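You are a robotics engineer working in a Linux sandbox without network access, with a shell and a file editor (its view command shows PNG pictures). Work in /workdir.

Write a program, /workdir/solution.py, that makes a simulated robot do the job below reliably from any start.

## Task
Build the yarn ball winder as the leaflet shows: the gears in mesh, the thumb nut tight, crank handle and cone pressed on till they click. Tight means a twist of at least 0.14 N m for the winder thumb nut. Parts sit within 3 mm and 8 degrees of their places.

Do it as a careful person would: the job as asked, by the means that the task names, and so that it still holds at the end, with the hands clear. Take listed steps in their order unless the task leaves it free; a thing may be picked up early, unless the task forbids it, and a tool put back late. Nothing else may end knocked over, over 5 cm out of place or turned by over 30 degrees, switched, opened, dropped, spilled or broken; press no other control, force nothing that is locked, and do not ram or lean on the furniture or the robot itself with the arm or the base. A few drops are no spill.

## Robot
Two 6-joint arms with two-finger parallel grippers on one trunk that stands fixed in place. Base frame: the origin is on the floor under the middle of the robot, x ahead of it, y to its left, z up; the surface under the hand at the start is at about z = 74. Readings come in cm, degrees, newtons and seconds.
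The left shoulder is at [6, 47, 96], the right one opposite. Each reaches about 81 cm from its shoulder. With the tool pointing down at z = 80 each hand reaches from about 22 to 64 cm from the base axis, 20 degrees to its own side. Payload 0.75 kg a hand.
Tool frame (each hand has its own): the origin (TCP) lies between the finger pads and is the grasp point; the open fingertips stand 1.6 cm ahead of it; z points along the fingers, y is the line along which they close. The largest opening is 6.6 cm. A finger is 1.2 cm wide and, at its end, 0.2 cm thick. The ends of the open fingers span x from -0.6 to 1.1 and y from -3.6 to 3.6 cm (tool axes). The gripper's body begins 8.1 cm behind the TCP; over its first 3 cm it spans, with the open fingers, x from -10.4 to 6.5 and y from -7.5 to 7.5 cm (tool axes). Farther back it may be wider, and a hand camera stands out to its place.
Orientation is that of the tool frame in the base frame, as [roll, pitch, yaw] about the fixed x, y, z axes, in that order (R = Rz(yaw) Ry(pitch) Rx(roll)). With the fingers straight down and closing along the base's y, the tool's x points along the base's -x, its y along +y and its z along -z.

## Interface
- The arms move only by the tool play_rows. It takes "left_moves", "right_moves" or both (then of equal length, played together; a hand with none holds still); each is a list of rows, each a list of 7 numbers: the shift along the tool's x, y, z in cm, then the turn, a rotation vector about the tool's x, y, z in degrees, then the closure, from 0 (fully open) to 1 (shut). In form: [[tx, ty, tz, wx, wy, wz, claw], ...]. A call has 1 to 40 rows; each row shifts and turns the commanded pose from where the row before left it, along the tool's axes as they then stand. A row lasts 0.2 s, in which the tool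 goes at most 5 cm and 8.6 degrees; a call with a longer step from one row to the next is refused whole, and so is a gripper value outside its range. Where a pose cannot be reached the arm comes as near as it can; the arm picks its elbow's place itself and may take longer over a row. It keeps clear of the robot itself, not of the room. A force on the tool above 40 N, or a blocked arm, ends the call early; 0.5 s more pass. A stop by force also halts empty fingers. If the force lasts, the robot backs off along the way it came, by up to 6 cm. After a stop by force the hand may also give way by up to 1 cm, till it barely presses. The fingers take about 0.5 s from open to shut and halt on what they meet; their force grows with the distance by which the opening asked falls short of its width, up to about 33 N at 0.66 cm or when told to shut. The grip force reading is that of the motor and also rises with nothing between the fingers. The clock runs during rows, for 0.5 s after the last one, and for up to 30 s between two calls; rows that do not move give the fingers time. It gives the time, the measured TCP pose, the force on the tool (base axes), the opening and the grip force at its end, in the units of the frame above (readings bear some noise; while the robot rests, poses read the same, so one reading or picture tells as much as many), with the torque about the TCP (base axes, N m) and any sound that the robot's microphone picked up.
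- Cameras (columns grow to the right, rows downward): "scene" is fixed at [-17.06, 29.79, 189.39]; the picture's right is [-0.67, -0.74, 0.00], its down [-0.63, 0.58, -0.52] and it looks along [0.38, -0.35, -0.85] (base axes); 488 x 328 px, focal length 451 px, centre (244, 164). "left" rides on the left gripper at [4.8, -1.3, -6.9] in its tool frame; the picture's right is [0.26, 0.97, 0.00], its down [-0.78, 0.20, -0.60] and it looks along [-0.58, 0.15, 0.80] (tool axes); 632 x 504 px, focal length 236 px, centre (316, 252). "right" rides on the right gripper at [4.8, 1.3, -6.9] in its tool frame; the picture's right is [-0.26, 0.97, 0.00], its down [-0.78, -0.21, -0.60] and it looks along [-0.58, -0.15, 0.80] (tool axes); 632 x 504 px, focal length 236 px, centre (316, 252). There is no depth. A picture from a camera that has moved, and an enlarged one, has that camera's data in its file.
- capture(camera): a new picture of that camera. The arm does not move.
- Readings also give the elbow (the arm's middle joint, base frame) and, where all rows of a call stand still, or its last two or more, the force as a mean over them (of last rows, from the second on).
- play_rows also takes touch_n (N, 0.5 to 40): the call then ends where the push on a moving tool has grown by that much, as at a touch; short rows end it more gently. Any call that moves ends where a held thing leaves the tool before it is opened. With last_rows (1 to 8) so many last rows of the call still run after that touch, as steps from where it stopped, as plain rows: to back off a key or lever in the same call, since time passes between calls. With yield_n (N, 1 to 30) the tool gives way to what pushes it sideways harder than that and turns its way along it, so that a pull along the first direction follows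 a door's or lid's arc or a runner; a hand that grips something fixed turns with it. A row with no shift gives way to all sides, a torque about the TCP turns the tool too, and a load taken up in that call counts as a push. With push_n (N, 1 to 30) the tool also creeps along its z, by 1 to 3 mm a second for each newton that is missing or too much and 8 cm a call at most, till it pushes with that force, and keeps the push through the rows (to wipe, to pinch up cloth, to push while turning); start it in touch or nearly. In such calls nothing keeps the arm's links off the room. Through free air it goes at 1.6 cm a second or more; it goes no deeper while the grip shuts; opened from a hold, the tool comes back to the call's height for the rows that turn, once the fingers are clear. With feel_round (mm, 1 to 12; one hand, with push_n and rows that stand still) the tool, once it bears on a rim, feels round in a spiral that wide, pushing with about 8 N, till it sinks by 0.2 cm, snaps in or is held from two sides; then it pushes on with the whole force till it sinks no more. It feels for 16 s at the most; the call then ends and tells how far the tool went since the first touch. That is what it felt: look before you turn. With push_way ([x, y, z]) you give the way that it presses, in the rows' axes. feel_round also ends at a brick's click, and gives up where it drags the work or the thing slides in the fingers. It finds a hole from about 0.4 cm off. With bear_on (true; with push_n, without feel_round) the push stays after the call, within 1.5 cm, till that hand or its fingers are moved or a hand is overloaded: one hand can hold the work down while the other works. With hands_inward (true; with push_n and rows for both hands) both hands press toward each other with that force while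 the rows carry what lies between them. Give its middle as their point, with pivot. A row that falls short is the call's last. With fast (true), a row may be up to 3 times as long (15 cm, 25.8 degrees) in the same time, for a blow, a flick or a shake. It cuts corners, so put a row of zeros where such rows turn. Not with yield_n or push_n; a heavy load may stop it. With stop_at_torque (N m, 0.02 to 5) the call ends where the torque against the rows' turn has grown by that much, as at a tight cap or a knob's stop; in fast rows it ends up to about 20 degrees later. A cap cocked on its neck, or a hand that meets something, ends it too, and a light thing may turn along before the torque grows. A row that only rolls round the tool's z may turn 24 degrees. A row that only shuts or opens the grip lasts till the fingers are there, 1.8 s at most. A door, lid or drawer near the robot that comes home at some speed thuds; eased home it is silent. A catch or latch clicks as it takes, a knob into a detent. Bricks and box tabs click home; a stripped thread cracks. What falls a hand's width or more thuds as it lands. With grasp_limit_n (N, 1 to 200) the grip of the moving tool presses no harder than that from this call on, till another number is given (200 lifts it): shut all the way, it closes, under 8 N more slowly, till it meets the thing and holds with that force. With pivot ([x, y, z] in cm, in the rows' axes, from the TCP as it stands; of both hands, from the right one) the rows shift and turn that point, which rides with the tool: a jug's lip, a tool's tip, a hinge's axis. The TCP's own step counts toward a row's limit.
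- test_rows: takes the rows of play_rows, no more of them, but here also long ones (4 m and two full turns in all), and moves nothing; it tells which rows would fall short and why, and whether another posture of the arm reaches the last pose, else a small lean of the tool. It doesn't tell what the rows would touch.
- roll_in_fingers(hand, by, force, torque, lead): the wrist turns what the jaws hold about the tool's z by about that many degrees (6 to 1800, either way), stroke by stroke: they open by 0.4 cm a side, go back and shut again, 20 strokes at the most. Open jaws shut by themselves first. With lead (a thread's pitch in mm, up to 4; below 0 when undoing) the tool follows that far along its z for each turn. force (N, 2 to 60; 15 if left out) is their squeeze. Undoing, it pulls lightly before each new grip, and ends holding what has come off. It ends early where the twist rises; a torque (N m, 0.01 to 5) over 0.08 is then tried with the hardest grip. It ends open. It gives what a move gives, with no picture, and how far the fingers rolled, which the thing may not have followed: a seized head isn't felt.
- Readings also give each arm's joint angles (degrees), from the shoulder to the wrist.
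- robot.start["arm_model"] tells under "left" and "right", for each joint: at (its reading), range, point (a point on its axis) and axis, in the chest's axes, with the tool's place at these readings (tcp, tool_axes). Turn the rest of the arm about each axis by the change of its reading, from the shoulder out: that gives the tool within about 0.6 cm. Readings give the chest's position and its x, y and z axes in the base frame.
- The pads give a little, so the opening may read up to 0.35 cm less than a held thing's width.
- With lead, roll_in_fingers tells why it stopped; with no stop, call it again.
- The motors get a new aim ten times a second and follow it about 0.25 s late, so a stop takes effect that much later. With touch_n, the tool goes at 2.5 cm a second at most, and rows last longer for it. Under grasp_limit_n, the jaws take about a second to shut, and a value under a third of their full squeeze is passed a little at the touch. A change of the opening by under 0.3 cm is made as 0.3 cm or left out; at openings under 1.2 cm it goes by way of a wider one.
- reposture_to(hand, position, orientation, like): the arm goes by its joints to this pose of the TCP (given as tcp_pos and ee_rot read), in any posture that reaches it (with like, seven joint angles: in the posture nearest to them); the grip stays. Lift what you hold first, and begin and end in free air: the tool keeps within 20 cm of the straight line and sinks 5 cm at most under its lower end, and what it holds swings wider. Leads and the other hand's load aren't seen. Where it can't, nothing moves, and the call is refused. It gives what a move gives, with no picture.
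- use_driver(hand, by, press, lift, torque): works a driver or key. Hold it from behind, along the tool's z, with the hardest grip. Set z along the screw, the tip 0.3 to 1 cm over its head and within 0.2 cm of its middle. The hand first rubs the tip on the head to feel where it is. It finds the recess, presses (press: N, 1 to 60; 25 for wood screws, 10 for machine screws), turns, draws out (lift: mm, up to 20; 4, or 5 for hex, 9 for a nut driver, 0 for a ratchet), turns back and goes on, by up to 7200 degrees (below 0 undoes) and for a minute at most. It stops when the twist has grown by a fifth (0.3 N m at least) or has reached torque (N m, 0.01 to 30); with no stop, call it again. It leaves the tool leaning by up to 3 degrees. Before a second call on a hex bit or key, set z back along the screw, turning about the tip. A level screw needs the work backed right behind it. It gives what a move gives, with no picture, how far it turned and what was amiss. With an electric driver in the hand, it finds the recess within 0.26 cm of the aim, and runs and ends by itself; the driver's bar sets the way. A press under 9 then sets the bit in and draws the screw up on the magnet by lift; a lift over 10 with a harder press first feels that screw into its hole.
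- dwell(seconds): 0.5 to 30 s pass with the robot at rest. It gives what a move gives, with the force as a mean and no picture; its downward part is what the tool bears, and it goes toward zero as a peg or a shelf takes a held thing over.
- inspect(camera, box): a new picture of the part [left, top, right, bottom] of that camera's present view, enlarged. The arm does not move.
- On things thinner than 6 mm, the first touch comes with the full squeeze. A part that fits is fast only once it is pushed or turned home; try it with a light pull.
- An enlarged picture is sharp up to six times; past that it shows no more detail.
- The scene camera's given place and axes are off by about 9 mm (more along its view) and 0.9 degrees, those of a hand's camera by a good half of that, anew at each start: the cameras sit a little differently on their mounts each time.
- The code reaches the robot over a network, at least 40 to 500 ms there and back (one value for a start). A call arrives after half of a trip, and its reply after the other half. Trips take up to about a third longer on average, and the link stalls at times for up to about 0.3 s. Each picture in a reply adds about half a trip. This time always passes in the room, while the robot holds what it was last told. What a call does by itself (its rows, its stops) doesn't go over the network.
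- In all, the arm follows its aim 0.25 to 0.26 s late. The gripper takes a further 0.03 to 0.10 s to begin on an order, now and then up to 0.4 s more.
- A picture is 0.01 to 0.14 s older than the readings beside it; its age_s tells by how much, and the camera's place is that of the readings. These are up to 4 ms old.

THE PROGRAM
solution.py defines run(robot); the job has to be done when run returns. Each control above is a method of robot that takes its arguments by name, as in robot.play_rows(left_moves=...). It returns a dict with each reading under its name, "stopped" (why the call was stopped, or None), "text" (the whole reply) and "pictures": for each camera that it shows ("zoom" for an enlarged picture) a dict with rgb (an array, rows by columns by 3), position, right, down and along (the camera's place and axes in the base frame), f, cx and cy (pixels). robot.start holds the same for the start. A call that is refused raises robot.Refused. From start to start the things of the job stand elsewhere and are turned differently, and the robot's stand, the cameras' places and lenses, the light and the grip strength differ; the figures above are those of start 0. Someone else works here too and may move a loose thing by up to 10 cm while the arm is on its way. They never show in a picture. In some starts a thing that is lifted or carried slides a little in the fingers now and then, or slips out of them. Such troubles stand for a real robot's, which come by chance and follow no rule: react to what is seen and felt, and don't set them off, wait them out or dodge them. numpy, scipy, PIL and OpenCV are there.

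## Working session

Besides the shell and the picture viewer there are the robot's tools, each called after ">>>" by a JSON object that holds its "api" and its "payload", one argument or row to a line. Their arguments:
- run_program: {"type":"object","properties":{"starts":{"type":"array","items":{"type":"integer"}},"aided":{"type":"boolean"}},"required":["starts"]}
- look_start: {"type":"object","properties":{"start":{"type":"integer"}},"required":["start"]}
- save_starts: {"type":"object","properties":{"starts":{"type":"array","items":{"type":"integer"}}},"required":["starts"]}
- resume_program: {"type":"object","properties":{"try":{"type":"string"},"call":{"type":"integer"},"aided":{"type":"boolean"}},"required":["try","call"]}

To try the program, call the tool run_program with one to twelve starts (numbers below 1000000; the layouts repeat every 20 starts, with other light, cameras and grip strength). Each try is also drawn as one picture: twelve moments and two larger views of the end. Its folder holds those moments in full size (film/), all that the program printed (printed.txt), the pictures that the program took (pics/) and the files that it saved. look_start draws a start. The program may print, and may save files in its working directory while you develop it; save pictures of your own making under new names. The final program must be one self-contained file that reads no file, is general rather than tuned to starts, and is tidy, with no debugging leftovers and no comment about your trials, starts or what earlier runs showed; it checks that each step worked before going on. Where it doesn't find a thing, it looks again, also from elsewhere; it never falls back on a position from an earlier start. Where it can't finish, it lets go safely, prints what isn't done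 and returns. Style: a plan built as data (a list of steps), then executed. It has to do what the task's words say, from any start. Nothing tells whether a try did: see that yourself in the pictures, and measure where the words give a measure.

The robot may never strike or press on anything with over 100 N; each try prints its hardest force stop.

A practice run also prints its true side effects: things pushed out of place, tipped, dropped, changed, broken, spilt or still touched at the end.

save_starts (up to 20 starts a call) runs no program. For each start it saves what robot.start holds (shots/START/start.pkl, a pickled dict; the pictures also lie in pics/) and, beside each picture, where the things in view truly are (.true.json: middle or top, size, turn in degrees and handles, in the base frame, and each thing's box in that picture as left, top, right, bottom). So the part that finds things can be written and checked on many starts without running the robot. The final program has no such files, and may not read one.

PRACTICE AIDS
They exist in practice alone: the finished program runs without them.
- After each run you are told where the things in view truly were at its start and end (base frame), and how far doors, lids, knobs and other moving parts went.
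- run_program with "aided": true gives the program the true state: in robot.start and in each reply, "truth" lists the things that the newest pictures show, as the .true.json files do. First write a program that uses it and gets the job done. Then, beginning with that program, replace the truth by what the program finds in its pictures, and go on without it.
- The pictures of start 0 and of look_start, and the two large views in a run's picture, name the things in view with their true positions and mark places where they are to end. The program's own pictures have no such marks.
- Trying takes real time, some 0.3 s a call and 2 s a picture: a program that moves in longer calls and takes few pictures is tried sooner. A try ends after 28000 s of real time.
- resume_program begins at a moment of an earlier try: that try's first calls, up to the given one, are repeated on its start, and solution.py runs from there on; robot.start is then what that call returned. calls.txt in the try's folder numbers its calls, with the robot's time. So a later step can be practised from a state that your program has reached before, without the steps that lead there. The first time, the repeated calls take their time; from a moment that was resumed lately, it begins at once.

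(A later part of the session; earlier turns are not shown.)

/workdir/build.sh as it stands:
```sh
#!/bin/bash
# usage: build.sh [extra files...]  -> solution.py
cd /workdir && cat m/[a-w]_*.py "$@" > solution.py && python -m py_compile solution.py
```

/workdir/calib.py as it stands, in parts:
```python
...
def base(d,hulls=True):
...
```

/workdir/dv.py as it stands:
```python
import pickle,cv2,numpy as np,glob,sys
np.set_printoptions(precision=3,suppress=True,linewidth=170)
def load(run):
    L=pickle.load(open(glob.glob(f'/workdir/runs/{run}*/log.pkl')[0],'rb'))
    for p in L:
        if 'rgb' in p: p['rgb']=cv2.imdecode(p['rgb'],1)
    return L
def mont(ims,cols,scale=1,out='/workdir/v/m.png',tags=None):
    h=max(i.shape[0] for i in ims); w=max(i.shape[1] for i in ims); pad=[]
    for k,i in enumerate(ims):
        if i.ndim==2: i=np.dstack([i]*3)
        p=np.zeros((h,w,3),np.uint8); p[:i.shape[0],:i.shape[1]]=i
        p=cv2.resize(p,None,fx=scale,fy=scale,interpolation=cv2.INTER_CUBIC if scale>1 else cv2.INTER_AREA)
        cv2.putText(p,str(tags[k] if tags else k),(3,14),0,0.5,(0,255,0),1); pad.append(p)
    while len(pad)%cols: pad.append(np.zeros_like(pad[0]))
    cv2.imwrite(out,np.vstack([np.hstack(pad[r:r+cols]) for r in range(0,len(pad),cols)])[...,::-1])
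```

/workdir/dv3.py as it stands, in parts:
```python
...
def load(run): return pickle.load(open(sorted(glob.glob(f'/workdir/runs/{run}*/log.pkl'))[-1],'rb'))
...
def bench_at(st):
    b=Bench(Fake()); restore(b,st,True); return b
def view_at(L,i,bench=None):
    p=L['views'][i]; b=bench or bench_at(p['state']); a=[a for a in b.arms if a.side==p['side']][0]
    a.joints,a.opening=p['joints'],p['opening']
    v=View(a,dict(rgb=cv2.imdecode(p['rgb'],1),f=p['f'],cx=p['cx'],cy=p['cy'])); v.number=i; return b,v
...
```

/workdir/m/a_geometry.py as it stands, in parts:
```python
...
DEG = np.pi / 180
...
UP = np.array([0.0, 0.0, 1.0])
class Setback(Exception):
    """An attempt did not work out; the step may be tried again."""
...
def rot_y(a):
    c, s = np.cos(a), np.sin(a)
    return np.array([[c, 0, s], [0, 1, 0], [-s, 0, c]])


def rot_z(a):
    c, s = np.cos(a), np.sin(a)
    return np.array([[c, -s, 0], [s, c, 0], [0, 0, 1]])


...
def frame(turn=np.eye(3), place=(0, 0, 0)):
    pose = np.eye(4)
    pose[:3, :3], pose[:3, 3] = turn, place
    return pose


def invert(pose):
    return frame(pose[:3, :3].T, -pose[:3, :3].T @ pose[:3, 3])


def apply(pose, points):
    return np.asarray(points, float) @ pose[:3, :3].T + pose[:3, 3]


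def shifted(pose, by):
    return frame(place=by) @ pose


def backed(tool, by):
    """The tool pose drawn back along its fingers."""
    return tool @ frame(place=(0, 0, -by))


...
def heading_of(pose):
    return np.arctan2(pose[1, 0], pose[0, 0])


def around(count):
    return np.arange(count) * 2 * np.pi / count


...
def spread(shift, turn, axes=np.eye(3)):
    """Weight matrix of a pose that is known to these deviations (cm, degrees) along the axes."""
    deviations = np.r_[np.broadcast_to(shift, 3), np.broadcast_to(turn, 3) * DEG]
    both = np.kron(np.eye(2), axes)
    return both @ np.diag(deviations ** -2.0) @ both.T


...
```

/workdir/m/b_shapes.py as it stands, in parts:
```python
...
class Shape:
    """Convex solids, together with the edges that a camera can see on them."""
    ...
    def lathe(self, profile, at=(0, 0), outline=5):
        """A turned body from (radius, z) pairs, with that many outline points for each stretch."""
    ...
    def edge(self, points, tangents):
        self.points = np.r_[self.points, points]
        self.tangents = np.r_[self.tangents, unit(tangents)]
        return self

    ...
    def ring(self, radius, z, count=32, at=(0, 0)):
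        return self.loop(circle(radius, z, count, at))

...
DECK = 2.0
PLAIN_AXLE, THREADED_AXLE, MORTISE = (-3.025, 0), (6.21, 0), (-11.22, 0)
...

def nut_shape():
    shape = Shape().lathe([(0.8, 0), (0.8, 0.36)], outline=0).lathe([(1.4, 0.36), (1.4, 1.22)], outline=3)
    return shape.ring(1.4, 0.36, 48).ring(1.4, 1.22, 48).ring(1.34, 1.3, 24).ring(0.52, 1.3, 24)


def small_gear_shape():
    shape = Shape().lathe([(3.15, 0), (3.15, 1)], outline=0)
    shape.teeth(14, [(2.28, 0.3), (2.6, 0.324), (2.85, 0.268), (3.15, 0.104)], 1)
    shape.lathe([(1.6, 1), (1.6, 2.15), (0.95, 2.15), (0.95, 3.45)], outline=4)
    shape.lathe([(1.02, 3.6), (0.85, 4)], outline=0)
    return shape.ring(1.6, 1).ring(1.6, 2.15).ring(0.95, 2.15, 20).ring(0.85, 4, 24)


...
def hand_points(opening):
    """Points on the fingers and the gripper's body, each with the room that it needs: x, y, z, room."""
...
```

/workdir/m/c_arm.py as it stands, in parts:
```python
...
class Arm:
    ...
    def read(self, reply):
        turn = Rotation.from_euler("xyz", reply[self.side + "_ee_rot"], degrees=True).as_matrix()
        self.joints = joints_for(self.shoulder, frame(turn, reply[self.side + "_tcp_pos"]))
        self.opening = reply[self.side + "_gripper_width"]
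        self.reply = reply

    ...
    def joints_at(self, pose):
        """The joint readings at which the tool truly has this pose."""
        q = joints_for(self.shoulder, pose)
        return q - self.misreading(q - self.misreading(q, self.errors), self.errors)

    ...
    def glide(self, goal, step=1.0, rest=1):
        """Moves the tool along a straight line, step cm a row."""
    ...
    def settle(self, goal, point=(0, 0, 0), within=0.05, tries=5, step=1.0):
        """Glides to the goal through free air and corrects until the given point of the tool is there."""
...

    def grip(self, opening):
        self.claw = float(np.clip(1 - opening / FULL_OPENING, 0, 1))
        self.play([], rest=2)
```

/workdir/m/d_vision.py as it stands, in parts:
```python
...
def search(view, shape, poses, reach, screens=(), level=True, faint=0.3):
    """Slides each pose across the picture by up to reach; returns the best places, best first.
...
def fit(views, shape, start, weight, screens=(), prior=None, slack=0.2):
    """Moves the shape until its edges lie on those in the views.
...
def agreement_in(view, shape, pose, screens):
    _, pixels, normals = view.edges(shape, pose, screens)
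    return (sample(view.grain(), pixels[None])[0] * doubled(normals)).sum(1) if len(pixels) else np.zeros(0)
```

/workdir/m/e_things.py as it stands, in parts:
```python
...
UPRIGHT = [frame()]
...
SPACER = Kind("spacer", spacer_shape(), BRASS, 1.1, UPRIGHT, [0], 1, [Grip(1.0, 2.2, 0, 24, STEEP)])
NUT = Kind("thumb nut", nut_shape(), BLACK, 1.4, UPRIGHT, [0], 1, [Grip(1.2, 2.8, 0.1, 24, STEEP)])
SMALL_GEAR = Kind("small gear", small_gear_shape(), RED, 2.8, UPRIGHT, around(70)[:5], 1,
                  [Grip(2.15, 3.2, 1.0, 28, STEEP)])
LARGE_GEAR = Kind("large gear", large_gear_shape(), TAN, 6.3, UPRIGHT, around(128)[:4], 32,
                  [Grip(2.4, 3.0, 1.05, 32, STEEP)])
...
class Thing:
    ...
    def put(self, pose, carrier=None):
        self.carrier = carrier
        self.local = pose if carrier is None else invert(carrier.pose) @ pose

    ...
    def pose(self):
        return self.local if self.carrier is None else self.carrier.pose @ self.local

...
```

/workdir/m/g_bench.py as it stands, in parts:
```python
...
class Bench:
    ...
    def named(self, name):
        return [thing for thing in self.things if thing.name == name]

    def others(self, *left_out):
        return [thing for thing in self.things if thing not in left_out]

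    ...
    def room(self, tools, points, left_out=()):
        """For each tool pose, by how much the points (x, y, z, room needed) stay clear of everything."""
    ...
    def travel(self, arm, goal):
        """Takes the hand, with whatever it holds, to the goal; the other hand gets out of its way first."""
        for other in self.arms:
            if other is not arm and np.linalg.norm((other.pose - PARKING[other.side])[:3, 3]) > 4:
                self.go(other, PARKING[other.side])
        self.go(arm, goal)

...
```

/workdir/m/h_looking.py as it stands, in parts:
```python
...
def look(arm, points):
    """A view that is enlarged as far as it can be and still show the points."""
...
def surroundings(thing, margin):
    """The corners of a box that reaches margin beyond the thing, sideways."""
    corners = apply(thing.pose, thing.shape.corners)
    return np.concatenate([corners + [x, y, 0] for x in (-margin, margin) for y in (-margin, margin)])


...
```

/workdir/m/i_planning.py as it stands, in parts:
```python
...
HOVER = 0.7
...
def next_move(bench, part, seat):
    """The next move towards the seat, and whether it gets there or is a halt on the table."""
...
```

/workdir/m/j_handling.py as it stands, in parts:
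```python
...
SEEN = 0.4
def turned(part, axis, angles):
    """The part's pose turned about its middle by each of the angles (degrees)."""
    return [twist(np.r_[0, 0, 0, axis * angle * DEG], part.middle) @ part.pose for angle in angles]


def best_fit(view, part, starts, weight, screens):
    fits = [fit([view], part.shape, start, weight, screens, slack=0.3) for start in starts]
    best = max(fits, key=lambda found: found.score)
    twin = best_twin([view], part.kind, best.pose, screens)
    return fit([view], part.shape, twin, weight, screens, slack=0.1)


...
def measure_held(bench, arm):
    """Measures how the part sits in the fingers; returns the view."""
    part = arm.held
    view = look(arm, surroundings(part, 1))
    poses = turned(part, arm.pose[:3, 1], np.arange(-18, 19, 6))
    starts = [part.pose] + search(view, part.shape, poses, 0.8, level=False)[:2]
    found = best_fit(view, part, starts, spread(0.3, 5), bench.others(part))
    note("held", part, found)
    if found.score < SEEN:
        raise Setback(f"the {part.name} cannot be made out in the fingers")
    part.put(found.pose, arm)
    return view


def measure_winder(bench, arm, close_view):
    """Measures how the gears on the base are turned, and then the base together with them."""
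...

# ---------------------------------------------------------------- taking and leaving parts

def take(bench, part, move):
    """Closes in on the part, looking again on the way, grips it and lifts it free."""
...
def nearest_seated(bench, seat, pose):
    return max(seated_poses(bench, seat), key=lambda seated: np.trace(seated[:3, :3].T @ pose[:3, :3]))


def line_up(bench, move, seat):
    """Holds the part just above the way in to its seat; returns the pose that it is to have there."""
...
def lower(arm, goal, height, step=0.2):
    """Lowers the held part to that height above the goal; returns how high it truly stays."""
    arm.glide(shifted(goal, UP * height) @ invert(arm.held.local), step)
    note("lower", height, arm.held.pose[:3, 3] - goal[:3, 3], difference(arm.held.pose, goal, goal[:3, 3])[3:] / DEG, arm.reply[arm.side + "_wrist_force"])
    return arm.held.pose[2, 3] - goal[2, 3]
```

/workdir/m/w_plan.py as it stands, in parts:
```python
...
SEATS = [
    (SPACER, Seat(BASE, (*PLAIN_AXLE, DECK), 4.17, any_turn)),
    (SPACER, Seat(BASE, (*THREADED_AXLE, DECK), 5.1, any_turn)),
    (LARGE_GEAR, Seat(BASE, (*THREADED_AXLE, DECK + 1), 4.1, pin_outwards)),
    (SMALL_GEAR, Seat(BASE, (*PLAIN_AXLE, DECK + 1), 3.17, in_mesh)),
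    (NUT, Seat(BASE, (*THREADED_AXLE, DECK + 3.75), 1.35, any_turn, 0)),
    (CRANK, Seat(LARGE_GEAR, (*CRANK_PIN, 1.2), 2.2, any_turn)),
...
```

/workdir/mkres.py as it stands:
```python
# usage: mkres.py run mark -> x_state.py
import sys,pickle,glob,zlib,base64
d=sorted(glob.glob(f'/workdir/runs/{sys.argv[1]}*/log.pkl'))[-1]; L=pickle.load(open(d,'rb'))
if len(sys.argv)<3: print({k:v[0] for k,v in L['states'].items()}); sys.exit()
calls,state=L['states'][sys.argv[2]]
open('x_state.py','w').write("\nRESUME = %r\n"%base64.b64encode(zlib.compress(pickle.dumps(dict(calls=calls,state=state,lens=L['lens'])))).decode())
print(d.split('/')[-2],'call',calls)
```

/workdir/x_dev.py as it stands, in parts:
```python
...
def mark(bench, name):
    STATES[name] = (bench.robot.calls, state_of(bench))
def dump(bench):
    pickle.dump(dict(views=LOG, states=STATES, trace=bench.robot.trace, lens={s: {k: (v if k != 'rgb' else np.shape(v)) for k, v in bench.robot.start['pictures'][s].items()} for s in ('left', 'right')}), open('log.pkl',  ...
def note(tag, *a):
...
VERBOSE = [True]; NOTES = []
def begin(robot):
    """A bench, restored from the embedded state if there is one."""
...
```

>>> {"api": "resume_program", "payload": {
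  "try": "016_start0",
  "call": 215,
  "aided": true
}}

```text
start 0: the program ran to its end; ended at 513 s after 62 calls; force stops 0; side effects: winder nut is still touched; picture: runs/017_start0/film.png
truly, at the start (base frame, cm): brass spacer middle [31.8, 10.5, 74.5], turned 23.0 degrees; brass spacer middle [22.8, -25.4, 74.5], turned 44.0 degrees; large gear middle [38.0, -42.6, 75.7], turned 104.0 degrees; small gear middle [49.3, -2.7, 76.0], turned 88.0 degrees; yarn guide middle [45.2, 13.0, 80.0], turned -90.0 degrees; winder thumb nut middle [21.4, -6.6, 74.6], turned -87.0 degrees; crank handle middle [40.6, -4.1, 76.9], turned -117.0 degrees; winding cone middle [52.4, -18.4, 76.6], turned -33.0 degrees; parts holder middle [45.2, 10.0, 75.6], turned -90.0 degrees; safety pin box middle [42.5, 29.0, 74.8], turned -97.0 degrees; leaflet middle [67.1, -6.3, 87.3], turned -90.0 degrees; teal mailer right inner wall middle [32.8, 37.7, 74.1], turned to 0.0 degrees (shut 90.0, open 0.0); teal mailer right wall top middle [32.8, 41.4, 74.1], turned to 0.0 degrees (shut 90.0, open 0.0); teal mailer right outer wall middle [32.8, 45.2, 74.1], turned to 0.0 degrees (shut 90.0, open 0.0)
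truly, at the end (base frame, cm): large gear middle [38.2, -18.7, 78.7], turned 164.0 degrees; small gear middle [38.2, -9.5, 79.0], turned 140.0 degrees; yarn guide middle [45.2, 13.0, 80.0], turned -90.0 degrees; winder thumb nut middle [38.2, -18.7, 80.6], turned -109.0 degrees; crank handle middle [25.8, 0.1, 76.4], turned 56.0 degrees; winding cone middle [52.4, -18.4, 76.6], turned -33.0 degrees; parts holder middle [45.2, 10.0, 75.6], turned -90.0 degrees; leaflet middle [67.1, -6.3, 87.3], turned -90.0 degrees; teal mailer right inner wall middle [32.8, 37.7, 74.1], turned to 0.0 degrees (shut 90.0, open 0.0); teal mailer right wall top middle [32.8, 41.4, 74.1], turned to 0.0 degrees (shut 90.0, open 0.0); teal mailer right outer wall middle [32.8, 45.2, 74.1], turned to 0.0 degrees (shut 90.0, open 0.0); teal mailer right front ear middle [23.1, 46.1, 74.1], turned to -0.0 degrees (shut 90.0, open 0.0); safety pin box middle [42.5, 29.0, 74.8], turned -97.0 degrees; teal mailer right back ear middle [42.5, 46.1, 74.1], turned to 0.0 degrees (shut 90.0, open 0.0); teal mailer front wall middle [23.0, 59.0, 74.1], turned to 0.0 degrees (shut 90.0, open 0.0); teal mailer middle [32.8, 59.0, 74.1], turned -90.0 degrees
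truly, parts that move: teal mailer right inner wall turns from 90 (shut) to 0 (open) degrees: 0 at the start, 0 to 0 on the way, 0 at the end; teal mailer right wall top turns from 90 (shut) to 0 (open) degrees: 0 at the start, 0 to 0 on the way, 0 at the end; teal mailer right outer wall turns from 90 (shut) to 0 (open) degrees: 0 at the start, 0 to 0 on the way, 0 at the end; teal mailer right front ear turns from 90 (shut) to 0 (open) degrees: -0 at the start, -0 to -0 on the way, -0 at the end; teal mailer right back ear turns from 90 (shut) to 0 (open) degrees: 0 at the start, 0 to 0 on the way, 0 at the end; teal mailer front wall turns from 90 (shut) to 0 (open) degrees: 0 at the start, 0 to 0 on the way, 0 at the end; teal mailer right lid wing turns from 90 (shut) to 0 (open) degrees: 0 at the start, 0 to 0 on the way, 0 at the end
'clock': 407.8} tcp [ 38.87 -18.22  82.43] roll 138.7 138.7 F 0.6 0.03 2.68 6.8
   None {'clock': 415.9} tcp [ 38.98 -18.07  82.53] roll -160.0 -160.4 F 2.7 -0.01 2.66 8.9
   None {'clock': 421.3} tcp [ 38.9  -17.99  82.43] roll 138.2 138.6 F 0.8 0.05 2.66 8.4
   None {'clock': 429.4} tcp [ 38.97 -18.06  82.47] roll -160.0 -160.3 F 0.5 0.06 2.66 8.0
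   None {'clock': 434.1} tcp [ 38.88 -17.98  82.49] roll 138.5 138.7 F -3.8 0.01 2.66 8.1
   None {'clock': 443.3} tcp [ 38.86 -18.1   82.24] roll -160.2 -160.2 F 0.0 0.03 2.7 8.8
   None {'clock': 449.2} tcp [ 38.89 -18.12  82.15] roll 138.4 138.8 F 2.5 0.02 2.7 8.4
   None {'clock': 458.2} tcp [ 38.84 -18.08  82.21] roll -160.5 -160.6 F 4.4 0.0 2.72 8.4
   None {'clock': 464.1} tcp [ 38.87 -18.1   82.12] roll 138.0 138.4 F 2.8 0.09 2.72 8.7
   None {'clock': 473.2} tcp [ 38.81 -18.12  82.03] roll -159.9 -160.4 F -2.7 -0.03 2.72 8.6
   None {'clock': 479.0} tcp [ 38.85 -18.15  82.1 ] roll 138.6 138.6 F -1.4 0.01 2.72 9.0
   None {'clock': 488.6} tcp [ 38.88 -18.09  81.96] roll -160.1 -160.4 F 2.3 0.02 2.74 8.7
   stopped in row 11 (right hand): the torque grew by the amount asked; the commanded pose is now the measured one {'clock': 492.9} tcp [ 38.53 -18.04  81.9 ] roll 45.4 138.6 F 2.3 -0.09 2.72 6.2
   None {'clock': 494.3} tcp [ 38.52 -18.04  81.89] roll 46.6 47.4 F 3.2 0.0 2.63 30.2
   None {'clock': 495.7} tcp [ 38.48 -18.03  81.89] roll 47.9 49.4 F 1.7 0.05 2.61 30.0
   None {'clock': 497.1} tcp [ 38.46 -18.    81.9 ] roll 49.7 51.4 F 1.9 0.17 2.61 29.7
   None {'clock': 498.6} tcp [ 38.42 -17.96  81.9 ] roll 52.3 53.4 F 0.3 0.05 2.57 28.6
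   None {'clock': 500.0} tcp [ 38.38 -17.94  81.91] roll 54.1 55.4 F 1.0 0.09 2.56 28.3
   None {'clock': 501.4} tcp [ 38.36 -17.91  81.89] roll 55.7 57.4 F 3.0 0.15 2.56 27.6
   None {'clock': 502.8} tcp [ 38.34 -17.89  81.9 ] roll 57.6 59.4 F 1.8 0.14 2.54 27.4
   None {'clock': 504.2} tcp [ 38.34 -17.87  81.91] roll 59.7 61.4 F 6.4 0.13 2.54 27.2
   None {'clock': 505.7} tcp [ 38.32 -17.84  81.91] roll 61.4 63.4 F -0.6 0.21 2.54 27.1
   None {'clock': 507.1} tcp [ 38.31 -17.82  81.91] roll 63.5 65.4 F 1.2 0.19 2.52 27.2
   None {'clock': 508.5} tcp [ 38.29 -17.79  81.89] roll 65.2 67.4 F 1.4 0.2 2.52 26.6
   None {'clock': 509.9} tcp [ 38.28 -17.76  81.89] roll 67.5 69.4 F 1.6 0.23 2.54 26.9
   None {'clock': 511.9} tcp [ 38.19 -17.69  81.9 ] roll 70.1 71.4 F 3.2 0.14 2.45 31.4
   None {'clock': 513.3} tcp [ 38.17 -17.67  81.9 ] roll 71.4 73.4 F 2.6 0.26 2.45 31.2
```

```bash
cd /workdir && head -4 runs/017_start0/printed.txt; python - <<'E'
import pickle
L=pickle.load(open('runs/017_start0/log.pkl','rb'))
for v in L['views']:
    print(v['call'],[(t['centre'],t['yaw'],t['foot_top_z']) for t in v['truth'] if 'nut' in t['name'] or 'large' in t['name']])
print({k:v[0] for k,v in L['states'].items()})
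for n,name,kw,r in L['trace'][-15:]: print(n,r['right_joint angles'],r['right_wrist_force'],r.get('right_mean force'),r['right_ft_torque'])
E
python dv3.py 017 "[0,3,5,6]" 4 .5 0 1
```

```text
   None {'clock': 393.4} tcp [ 38.88 -18.13  82.59] roll 141.1 141.5 F 2.3 0.09 2.66 33.0
   None {'clock': 402.0} tcp [ 38.76 -18.15  82.46] roll -160.2 -160.3 F 2.8 -0.01 2.74 8.8
   None {'clock': 407.8} tcp [ 38.87 -18.22  82.43] roll 138.7 138.7 F 0.6 0.03 2.68 6.8
   None {'clock': 415.9} tcp [ 38.98 -18.07  82.53] roll -160.0 -160.4 F 2.7 -0.01 2.66 8.9
221 [([38.2, -18.7, 78.7], 164.0, [77.0, 80.4]), ([38.2, -18.7, 81.2], -4.0, [80.6, 81.9])]
227 [([38.2, -18.7, 78.7], 164.0, [77.0, 80.4]), ([38.2, -18.7, 81.1], 66.0, [80.5, 81.8])]
233 [([38.2, -18.7, 78.7], 164.0, [77.0, 80.4]), ([38.2, -18.7, 81.0], 128.0, [80.4, 81.7])]
240 [([38.2, -18.7, 78.7], 164.0, [77.0, 80.4]), ([38.2, -18.7, 80.9], -171.0, [80.3, 81.6])]
247 [([38.2, -18.7, 78.7], 164.0, [77.0, 80.4]), ([38.2, -18.7, 80.8], -110.0, [80.2, 81.5])]
254 [([38.2, -18.7, 78.7], 164.0, [77.0, 80.4]), ([38.2, -18.7, 80.7], -49.0, [80.0, 81.3])]
261 [([38.2, -18.7, 78.7], 164.0, [77.0, 80.4]), ([38.2, -18.7, 80.6], 12.0, [79.9, 81.2])]
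{'stroke0': 222, 'stroke1': 228, 'stroke2': 234, 'stroke3': 241, 'stroke4': 248, 'stroke5': 255, 'stroke6': 262, 'stopped': 263}
263 [41.7, 28.7, 0.0, 97.1, -2.5, 58.2, 45.3] [-1.0, -0.7, 2.3] None [0.12, -0.19, -0.09]
264 [41.8, 28.7, 0.0, 97.1, -2.7, 58.2, 46.6] [-4.5, -2.2, 3.2] [-3.03, -1.6, 2.77] [0.21, -0.04, 0.0]
265 [41.8, 28.7, 0.0, 97.1, -2.7, 58.3, 47.9] [-2.7, -2.4, 1.7] [-3.82, -2.17, 1.28] [0.34, -0.08, 0.05]
266 [41.8, 28.7, 0.0, 97.1, -2.7, 58.3, 49.7] [-4.1, -3.3, 1.9] [-3.53, -2.45, 0.79] [0.27, -0.05, 0.17]
267 [41.9, 28.7, 0.0, 97.1, -2.7, 58.3, 52.3] [-4.6, -2.3, 0.3] [-3.59, -2.39, 0.76] [0.21, -0.08, 0.05]
268 [42.0, 28.7, 0.0, 97.1, -2.6, 58.4, 54.0] [-7.5, -6.0, 1.0] [-7.3, -5.55, 0.02] [0.24, -0.13, 0.09]
269 [42.0, 28.7, 0.0, 97.2, -2.6, 58.3, 55.6] [-4.3, -3.4, 3.0] [-3.93, -1.97, 3.96] [0.33, -0.17, 0.15]
270 [42.1, 28.7, 0.0, 97.2, -2.7, 58.3, 57.5] [-4.6, -3.0, 1.8] [-5.26, -2.63, 2.19] [0.16, -0.08, 0.14]
271 [42.1, 28.7, 0.0, 97.2, -2.6, 58.2, 59.7] [1.5, 2.8, 6.4] [1.22, 3.18, 6.26] [-0.17, 0.32, 0.13]
272 [42.1, 28.7, 0.0, 97.2, -2.7, 58.3, 61.3] [-7.3, -5.4, -0.6] [-8.04, -5.71, -0.22] [0.2, -0.11, 0.21]
273 [42.2, 28.7, 0.0, 97.2, -2.7, 58.3, 63.4] [-6.0, -2.9, 1.2] [-5.19, -2.17, 1.16] [0.02, 0.13, 0.19]
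274 [42.2, 28.7, 0.0, 97.1, -2.7, 58.3, 65.0] [-5.5, -3.0, 1.4] [-5.24, -2.43, 1.42] [0.0, 0.06, 0.2]
275 [42.2, 28.7, 0.0, 97.1, -2.7, 58.3, 67.4] [-4.6, -2.9, 1.6] [-5.15, -2.57, 1.35] [0.04, 0.0, 0.23]
276 [42.3, 28.7, 0.0, 97.1, -2.6, 58.3, 70.1] [-6.2, -2.2, 3.2] [-5.67, -2.77, 2.43] [0.24, -0.04, 0.14]
277 [42.4, 28.7, 0.0, 97.1, -2.6, 58.3, 71.3] [-6.8, -2.8, 2.6] [-6.12, -3.0, 2.04] [0.19, -0.06, 0.26]
```

View /workdir/v/m.png

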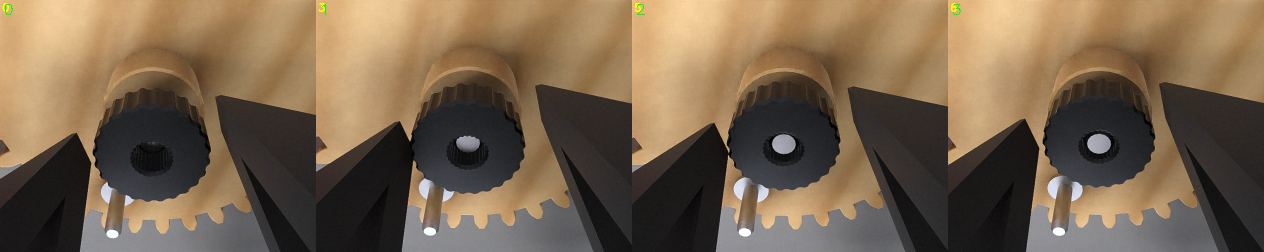

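View /workdir/runs/017_start0/film.png

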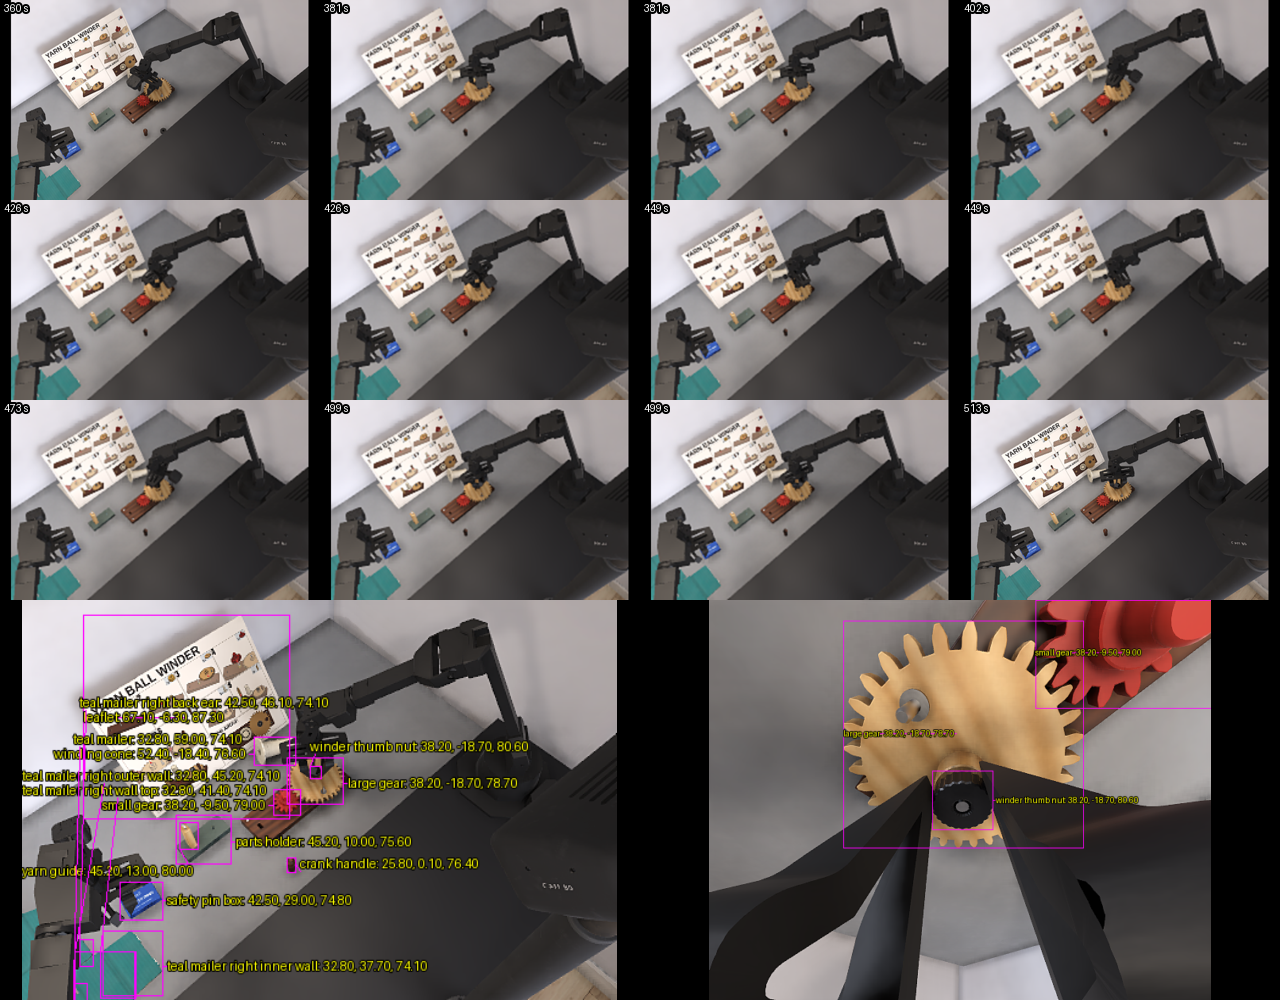

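```bash
cd /workdir && cat > x_run5.py <<'E'

def run(robot):
    bench = begin(robot); arm = bench.arms[0]; part = arm.held; R = bench.robot
    def nut():
        R.inspect(camera='right', box=[250, 190, 400, 310]); return [t['yaw'] for t in R.truth if 'nut' in t['name']]
    def roll(a, n):
        r = R.play_rows(right_moves=[[0, 0, 0, 0, 0, a, 1]] * n + [[0] * 6 + [1]] * 2, grasp_limit_n=200); arm.order = arm.order + [0, 0, 0, 0, 0, a * n * DEG]; arm.read(r)
        lag = (arm.order[5] - arm.joints[5]) / DEG
        print(round(arm.joints[5] / DEG, 1), 'lag', round(lag, 2), 'T', r['right_ft_torque'][2], 'nut', nut(), arm.pose[:3, 3], arm.opening, r['right_finger_force'], [k for k in r if not k.startswith(('left', 'right', 'chest', 'clock', 'text', 'stopped', 'pictures', 'truth'))])
        return lag
    try:
        goal = nearest_seated(bench, SEATS[4][1], part.pose)
        roll(0, 1); roll(10, 7)
        for j in range(10):
            if roll(4, 2) > 1.2: break
        mark(bench, 'snug')
        for k in range(2):
            arm.grip(3.6)
            t = frame(rot_y(np.pi), goal[:3, 3] + UP * 2.05); t = t @ frame(rot_z(-100 * DEG - arm.joints_at(t)[5]))
            arm.settle(t, within=0.08, tries=3); arm.grip(0); print('regrip')
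            for j in range(6): roll(1, 3)
    except Exception:
        traceback.print_exc(file=__import__('sys').stdout)
    dump(bench)
E
python mkres.py 017 "stroke6";  ./build.sh x_dev.py x_state.py x_run5.py
```

```text
017_start0 call 262
```

>>> {"api": "resume_program", "payload": {
  "try": "017_start0",
  "call": 262,
  "aided": true
}}

```text
start 0: the program ran to its end; ended at 536 s after 47 calls; force stops 0; side effects: winder nut is still touched; picture: runs/018_start0/film.png
truly, at the start (base frame, cm): brass spacer middle [31.8, 10.5, 74.5], turned 23.0 degrees; brass spacer middle [22.8, -25.4, 74.5], turned 44.0 degrees; large gear middle [38.0, -42.6, 75.7], turned 104.0 degrees; small gear middle [49.3, -2.7, 76.0], turned 88.0 degrees; yarn guide middle [45.2, 13.0, 80.0], turned -90.0 degrees; winder thumb nut middle [21.4, -6.6, 74.6], turned -87.0 degrees; crank handle middle [40.6, -4.1, 76.9], turned -117.0 degrees; winding cone middle [52.4, -18.4, 76.6], turned -33.0 degrees; parts holder middle [45.2, 10.0, 75.6], turned -90.0 degrees; safety pin box middle [42.5, 29.0, 74.8], turned -97.0 degrees; leaflet middle [67.1, -6.3, 87.3], turned -90.0 degrees; teal mailer right inner wall middle [32.8, 37.7, 74.1], turned to 0.0 degrees (shut 90.0, open 0.0); teal mailer right wall top middle [32.8, 41.4, 74.1], turned to 0.0 degrees (shut 90.0, open 0.0); teal mailer right outer wall middle [32.8, 45.2, 74.1], turned to 0.0 degrees (shut 90.0, open 0.0)
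truly, at the end (base frame, cm): large gear middle [38.2, -18.7, 78.7], turned 164.0 degrees; small gear middle [38.2, -9.5, 79.0], turned 140.0 degrees; yarn guide middle [45.2, 13.0, 80.0], turned -90.0 degrees; winder thumb nut middle [38.2, -18.7, 80.6], turned -115.0 degrees; crank handle middle [25.8, 0.1, 76.4], turned 56.0 degrees; winding cone middle [52.4, -18.4, 76.6], turned -33.0 degrees; parts holder middle [45.2, 10.0, 75.6], turned -90.0 degrees; leaflet middle [67.1, -6.3, 87.3], turned -90.0 degrees; teal mailer right inner wall middle [32.8, 37.7, 74.1], turned to 0.0 degrees (shut 90.0, open 0.0); teal mailer right wall top middle [32.8, 41.4, 74.1], turned to 0.0 degrees (shut 90.0, open 0.0); teal mailer right outer wall middle [32.8, 45.2, 74.1], turned to 0.0 degrees (shut 90.0, open 0.0); teal mailer right front ear middle [23.1, 46.1, 74.1], turned to -0.0 degrees (shut 90.0, open 0.0); safety pin box middle [42.5, 29.0, 74.8], turned -97.0 degrees; teal mailer right back ear middle [42.5, 46.1, 74.1], turned to 0.0 degrees (shut 90.0, open 0.0); teal mailer front wall middle [23.0, 59.0, 74.1], turned to 0.0 degrees (shut 90.0, open 0.0); teal mailer middle [32.8, 59.0, 74.1], turned -90.0 degrees
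truly, parts that move: teal mailer right inner wall turns from 90 (shut) to 0 (open) degrees: 0 at the start, 0 to 0 on the way, 0 at the end; teal mailer right wall top turns from 90 (shut) to 0 (open) degrees: 0 at the start, 0 to 0 on the way, 0 at the end; teal mailer right outer wall turns from 90 (shut) to 0 (open) degrees: 0 at the start, 0 to 0 on the way, 0 at the end; teal mailer right front ear turns from 90 (shut) to 0 (open) degrees: -0 at the start, -0 to -0 on the way, -0 at the end; teal mailer right back ear turns from 90 (shut) to 0 (open) degrees: 0 at the start, 0 to 0 on the way, 0 at the end; teal mailer front wall turns from 90 (shut) to 0 (open) degrees: 0 at the start, 0 to 0 on the way, 0 at the end
-160.1 lag -0.31 T 0.05 nut [12.0] [ 38.87 -18.1   81.96] 2.66 32.4 []
-91.0 lag 0.6 T 0.05 nut [-57.0] [ 38.88 -18.12  81.93] 2.66 32.5 []
-82.7 lag 0.37 T 0.06 nut [-66.0] [ 38.88 -18.11  81.94] 2.66 32.5 []
-74.6 lag 0.19 T 0.02 nut [-74.0] [ 38.87 -18.11  81.92] 2.66 32.3 []
-66.2 lag -0.13 T 0.01 nut [-82.0] [ 38.87 -18.12  81.92] 2.66 32.5 []
-58.9 lag 0.49 T 0.09 nut [-89.0] [ 38.88 -18.12  81.92] 2.66 32.3 []
-51.0 lag 0.6 T 0.12 nut [-97.0] [ 38.88 -18.12  81.91] 2.66 32.2 []
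-43.8 lag 1.46 T 0.18 nut [-104.0] [ 38.88 -18.12  81.91] 2.66 32.7 []
regrip
-98.9 lag 1.57 T 0.23 nut [-105.0] [ 38.84 -18.04  81.69] 2.68 32.8 []
-96.3 lag 1.96 T 0.32 nut [-108.0] [ 38.85 -18.04  81.69] 2.68 33.0 []
-93.3 lag 1.95 T 0.3 nut [-111.0] [ 38.85 -18.04  81.68] 2.68 32.6 []
-90.2 lag 1.81 T 0.36 nut [-113.0] [ 38.84 -18.03  81.68] 2.68 33.1 []
-87.1 lag 1.78 T 0.37 nut [-115.0] [ 38.84 -18.02  81.67] 2.68 33.8 []
-84.0 lag 1.6 T 0.31 nut [-115.0] [ 38.82 -17.99  81.67] 2.68 32.9 []
regrip
-99.2 lag 2.23 T 0.34 nut [-115.0] [ 38.86 -18.07  81.82] 2.61 32.5 []
-97.2 lag 3.2 T 0.54 nut [-115.0] [ 38.89 -18.09  81.82] 2.63 33.4 []
-93.9 lag 2.97 T 0.57 nut [-115.0] [ 38.93 -18.13  81.81] 2.63 32.8 []
-90.2 lag 2.22 T 0.43 nut [-115.0] [ 38.97 -18.23  81.82] 2.66 33.1 []
-85.3 lag 0.36 T 0.19 nut [-115.0] [ 39.03 -18.34  81.79] 2.65 33.5 []
-83.0 lag 1.07 T 0.21 nut [-115.0] [ 39.07 -18.39  81.81] 2.63 33.1 []
```

```bash
cd /workdir
python - <<'E'
__name__='x'; exec(open('/workdir/dv3.py').read())
L=load('016'); ims=[]
for i,box in ((1,(170,100,490,400)),(6,(130,100,500,440)),(7,(80,50,540,440)),(3,(160,130,480,420))):
    b,v=view_at(L,i); im=v.rgb[box[1]:box[3],box[0]:box[2]].astype(float); im=(255*(im/160).clip(0,1)**0.55).astype(np.uint8)
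    ims.append(cv2.resize(im,(620,int(620*im.shape[0]/im.shape[1])),interpolation=cv2.INTER_CUBIC))
mont(ims,2,1)
E
```

```text
(no output)
```

View /workdir/v/m.png

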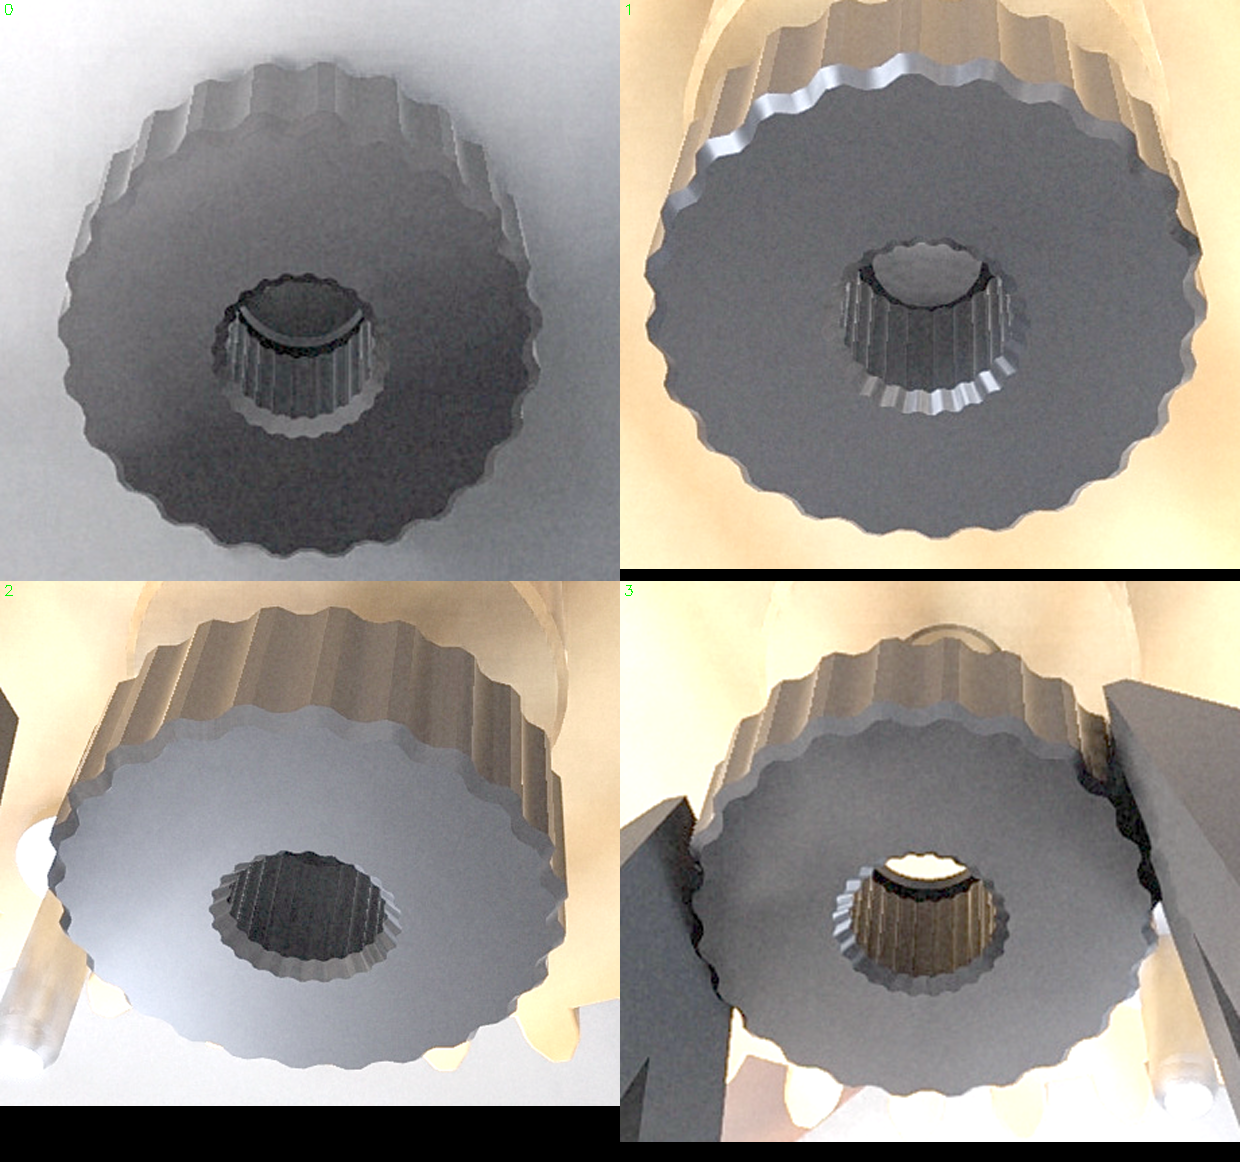

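```bash
cd /workdir && cat > t24.py <<'E'
__name__='x'; exec(open('/workdir/dv3.py').read())
def lobed(mode,R=1.4,A=.03,zl=.36):
    shape = Shape().lathe([(0.8, 0), (0.8, 0.36)], outline=0).lathe([(1.36, zl), (1.36, 1.22)], outline=0)
    n={'c':48,'s':96,'m':48}[mode]; a=around(n)+(np.pi/48 if mode=='m' else 0)
    for r,z in ((R,zl),(R,1.22)):
        rr=r+A*np.cos(24*a); P=np.c_[rr*np.cos(a),rr*np.sin(a),np.full(n,z)]
        e=a+1e-4; r2=r+A*np.cos(24*e); T=np.c_[r2*np.cos(e),r2*np.sin(e),np.full(n,z)]-P
        shape.edge(P,T)
    return shape.ring(0.52,1.3,24)
sets=[('016',[0,1,2,3,5,6]),('017',[0,3,6])]
for run,idx in sets:
  L=load(run)
  for i in idx:
    st=L['views'][min(i+1,len(L['views'])-1)]['state'] if run=='016' and i in(0,2,3,5) else L['views'][i]['state']
    b,v=view_at(L,i,bench_at(st)); part=b.named(NUT.name)[0]; p0=part.pose
    if run=='017' or i==6: p0=frame(np.eye(3),apply(b.base.pose,(*THREADED_AXLE,DECK+3.75+{0:.82,3:.52,6:.2}[i]+(.5 if run=='016' else 0))))
    out=[]
    for name,sh,hs in (('old',NUT.shape,[0]),('c',lobed('c'),around(96)[:4]),('s',lobed('s'),around(144)[:6]),('m',lobed('m'),around(144)[:6])):
        poses=[p0@frame(rot_z(h)) for h in hs]
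        fs=[fit([v],sh,s,spread(.3,(1,1,5)),slack=.3) for s in search(v,sh,poses,.5,level=False)[:3]]
        f=max(fs,key=lambda f:f.score); out.append(f"{name} {f.score:.2f} {(f.pose[:3,3]-p0[:3,3]).round(2)}")
    print(run,i,' | '.join(out))
E
python t24.py
```

```text
016 0 old 0.54 [-0.  0. -0.] | c 0.67 [-0.07  0.02 -0.25] | s 0.77 [-0.07  0.02 -0.25] | m 0.74 [-0.07  0.02 -0.25]
016 1 old 0.44 [-0.04 -0.01 -0.19] | c 0.56 [-0.1   0.   -0.28] | s 0.63 [-0.1   0.   -0.28] | m 0.61 [-0.1   0.   -0.28]
016 2 old 0.43 [-0.  0. -0.] | c 0.55 [ 0.07 -0.02  0.13] | s 0.60 [ 0.07 -0.02  0.12] | m 0.56 [ 0.07 -0.02  0.12]
016 3 old 0.50 [ 0. -0.  0.] | c 0.64 [ 0.05 -0.06  0.13] | s 0.67 [ 0.05 -0.06  0.13] | m 0.63 [ 0.05 -0.06  0.13]
016 5 old 0.50 [-0.02  0.07  0.11] | c 0.64 [0.03 0.01 0.23] | s 0.69 [0.03 0.01 0.23] | m 0.65 [0.03 0.01 0.23]
016 6 old 0.36 [-0.09  0.05  0.17] | c 0.60 [-0.08  0.04  0.16] | s 0.68 [-0.08  0.04  0.16] | m 0.61 [-0.08  0.04  0.16]
017 0 old 0.50 [0.1  0.04 0.16] | c 0.69 [0.02 0.03 0.05] | s 0.74 [0.02 0.03 0.05] | m 0.69 [0.02 0.03 0.05]
017 3 old 0.41 [0.04 0.04 0.04] | c 0.70 [0.03 0.05 0.03] | s 0.70 [0.03 0.05 0.03] | m 0.66 [0.03 0.05 0.03]
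017 6 old 0.49 [0.11 0.05 0.17] | c 0.64 [0.03 0.04 0.05] | s 0.67 [0.03 0.04 0.05] | m 0.65 [0.03 0.04 0.05]
```

```bash
cd /workdir && python - <<'E'
s=open('m/b_shapes.py').read()
a=s.index('def nut_shape'); b=s.index('def small_gear_shape')
s=s[:a]+'''def nut_shape():
    """The rim has 24 lobes; its edge points lie on the crests and in the troughs by turns."""
    shape = Shape().lathe([(0.8, 0), (0.8, 0.36), (1.36, 0.36), (1.36, 1.22)], outline=0)
    radii = np.tile([1.43, 1.37], 24)
    return shape.ring(radii, 0.36, 48).ring(radii, 1.22, 48).ring(0.52, 1.3, 24)


'''+s[b:]
open('m/b_shapes.py','w').write(s)
s=open('m/e_things.py').read()
s=s.replace('BLACK, 1.4, UPRIGHT, [0], 1','BLACK, 1.4, UPRIGHT, around(96)[:4], 1')
open('m/e_things.py','w').write(s)
s=open('m/j_handling.py').read()
s=s.replace('''    poses = turned(part, arm.pose[:3, 1], np.arange(-18, 19, 6))
''','''    poses = [pose @ frame(rot_z(spin * DEG)) for pose in turned(part, arm.pose[:3, 1], np.arange(-18, 19, 6))
             for spin in (-4, 0, 4, 8)]
''')
s=s.replace('''# ---------------------------------------------------------------- taking and leaving''','''def height_over(bench, arm, part, seat):
    """Measures a part that stands on the way in to its seat; returns how far it is above the seat."""
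    view = look(arm, surroundings(part, 1.5))
    measure_winder(bench, arm, view)
    host, screens = bench.named(seat.host.name)[0], bench.others(part)
    seated = frame(host.pose[:3, :3] @ rot_z(heading_of(invert(host.pose) @ part.pose)), apply(host.pose, seat.place))
    starts = [seated @ frame(rot_z(spin * DEG), (0, 0, height))
              for height in np.arange(0, seat.depth, 0.1) for spin in (-4, 0, 4, 8)]
    starts.sort(key=lambda pose: -agreement_in(view, part.shape, pose, screens).sum())
    found = best_fit(view, part, starts[:5], spread((0.05, 0.05, 0.5), (1, 1, 5)), screens)
    note("over", part, found, found.pose[:3, 3] - seated[:3, 3])
    if found.score < SEEN:
        raise Setback(f"the {part.name} cannot be made out on the winder")
    part.put(found.pose, host)
    return found.pose[2, 3] - seated[2, 3]


# ---------------------------------------------------------------- taking and leaving''')
open('m/j_handling.py','w').write(s)
s=open('m/w_plan.py').read()
s=s.replace("DECK + 3.75), 1.35","DECK + 3.87), 1.23")
open('m/w_plan.py','w').write(s)
s=open('m/c_arm.py').read()
s=s.replace('''    def grip(self, opening):''','''    def roll(self, angle, step, **stop):
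        """Turns the wrist alone, by step a row; returns whether a stop ended the turn."""
        count = int(np.ceil(abs(angle) / step))
        rows = [[0.0] * 5 + [float(angle / count / DEG), self.claw]] * count + [[0.0] * 6 + [self.claw]]
        self.read(self.robot.play_rows(**{self.side + "_moves": rows}, **stop))
        self.order = self.joints if self.reply["stopped"] else self.order + np.r_[np.zeros(5), angle]
        return bool(self.reply["stopped"])

    def grip(self, opening):''')
open('m/c_arm.py','w').write(s)
E
cat > m/k_fastening.py <<'E'


# ---------------------------------------------------------------- fastening

NUT_OPENING = 3.8
NUT_TORQUE = 0.24
ROLL_STIFFNESS = 0.15 / DEG


def over_nut(arm, nut, roll):
    """The upright tool pose in which the wrist, at this roll, turns about the nut's axis."""
    tool = frame(rot_y(np.pi), nut.pose[:3, 3] + 2.05 * UP)
    return tool @ frame(rot_z(roll - arm.joints_at(tool)[5]))


def clear_stroke(bench, arm, nut):
    """The first and last roll of the longest stroke in which the hand touches nothing."""
    rolls = np.arange(-150, 151, 10) * DEG
    clear = bench.room(np.array([over_nut(arm, nut, roll) for roll in rolls]), hand_points(NUT_OPENING),
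                       [nut, *bench.named(LARGE_GEAR.name)]) > 0.3
    stretches = np.split(np.arange(len(rolls)), np.flatnonzero(np.diff(clear)) + 1)
    longest = max(stretches, key=lambda stretch: clear[stretch].sum())
    return rolls[longest[0]], rolls[longest[-1]]


def holds_torque(arm):
    """Turns on, a little at a time; returns whether the twist rises to that of a tight nut."""
    for _ in range(10):
        arm.roll(2.5 * DEG, 1.3 * DEG)
        by_lag = (arm.order[5] - arm.joints[5]) * ROLL_STIFFNESS
        note("torque", by_lag, arm.reply[arm.side + "_ft_torque"][2])
        if (by_lag + arm.reply[arm.side + "_ft_torque"][2]) / 2 > NUT_TORQUE + 0.04:
            return True
    return False


def screw_down(bench, arm, nut, seat):
    """Runs the nut, which the hand holds on the end of the thread, down stroke by stroke and tightens it."""
    first, last = clear_stroke(bench, arm, nut)
    arm.roll(first - arm.joints[5], 8 * DEG)
    for _ in range(int(9 * 2 * np.pi / (last - first + 0.1)) + 3):
        seated = arm.roll(last - first, 8 * DEG, stop_at_torque=0.1)
        note("stroke", seated, arm.joints[5] / DEG, arm.opening)
        nut.put(nut.pose)
        arm.held = None
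        arm.grip(NUT_OPENING)
        arm.roll(first - arm.joints[5], 22 * DEG)
        height = height_over(bench, arm, nut, seat)
        arm.settle(over_nut(arm, nut, first), within=0.1, tries=3)
        arm.grip(0)
        if (seated or height < 0.05) and holds_torque(arm):
            return height
    raise Setback("the thumb nut does not come tight")
E
cat > x_run6.py <<'E'

def say(arm, r):
    arm.read(r)
    extra = {k: v for k, v in r.items() if not k.startswith(('left', 'right', 'chest', 'text', 'stopped', 'pictures', 'truth'))}
    print('  ', r['stopped'], extra, 'part', arm.held.pose[:3, 3], 'F', r.get(arm.side + '_mean force'), arm.opening)

def run(robot):
    bench = begin(robot); R = bench.robot; VERBOSE[0] = False
    try:
        for t in bench.things:
            if t.fitted and t.kind in (LARGE_GEAR, SMALL_GEAR):
                t.local = frame(rot_z(heading_of(t.local)), [*(THREADED_AXLE if t.kind is LARGE_GEAR else PLAIN_AXLE), DECK + 1])
        for kind, seat in SEATS[4:6]:
            part = bench.named(kind.name)[0]
            move, last = next_move(bench, part, seat); arm = move.arm
            take(bench, part, move)
            bench.travel(arm, shifted(move.goal, UP * (seat.depth + HOVER)) @ invert(part.local))
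            goal = line_up(bench, move, seat)
            if kind is NUT:
                h = lower(arm, goal, seat.depth - 0.65)
                print('height', screw_down(bench, arm, part, seat))
                arm.grip(NUT_OPENING); arm.glide(backed(arm.pose, 4), 0.6); part.fitted = True
                mark(bench, 'nut'); VERBOSE[0] = True
            else:
                lower(arm, goal, seat.depth - 0.8)
                lower(arm, goal, -0.3)
                mark(bench, 'crank on')
                for f in (8, 16, 24):
                    r = R.play_rows(right_moves=[[0] * 6 + [1]] * 10, push_n=f); say(arm, r)
                    measure_held(bench, arm); note('h', part.pose[:3, 3] - goal[:3, 3])
    except Exception:
        traceback.print_exc(file=__import__('sys').stdout)
    dump(bench)
E
python mkres.py 015 "small gear3";  ./build.sh x_dev.py x_state.py x_run6.py
```

```text
015_start0 call 197
```

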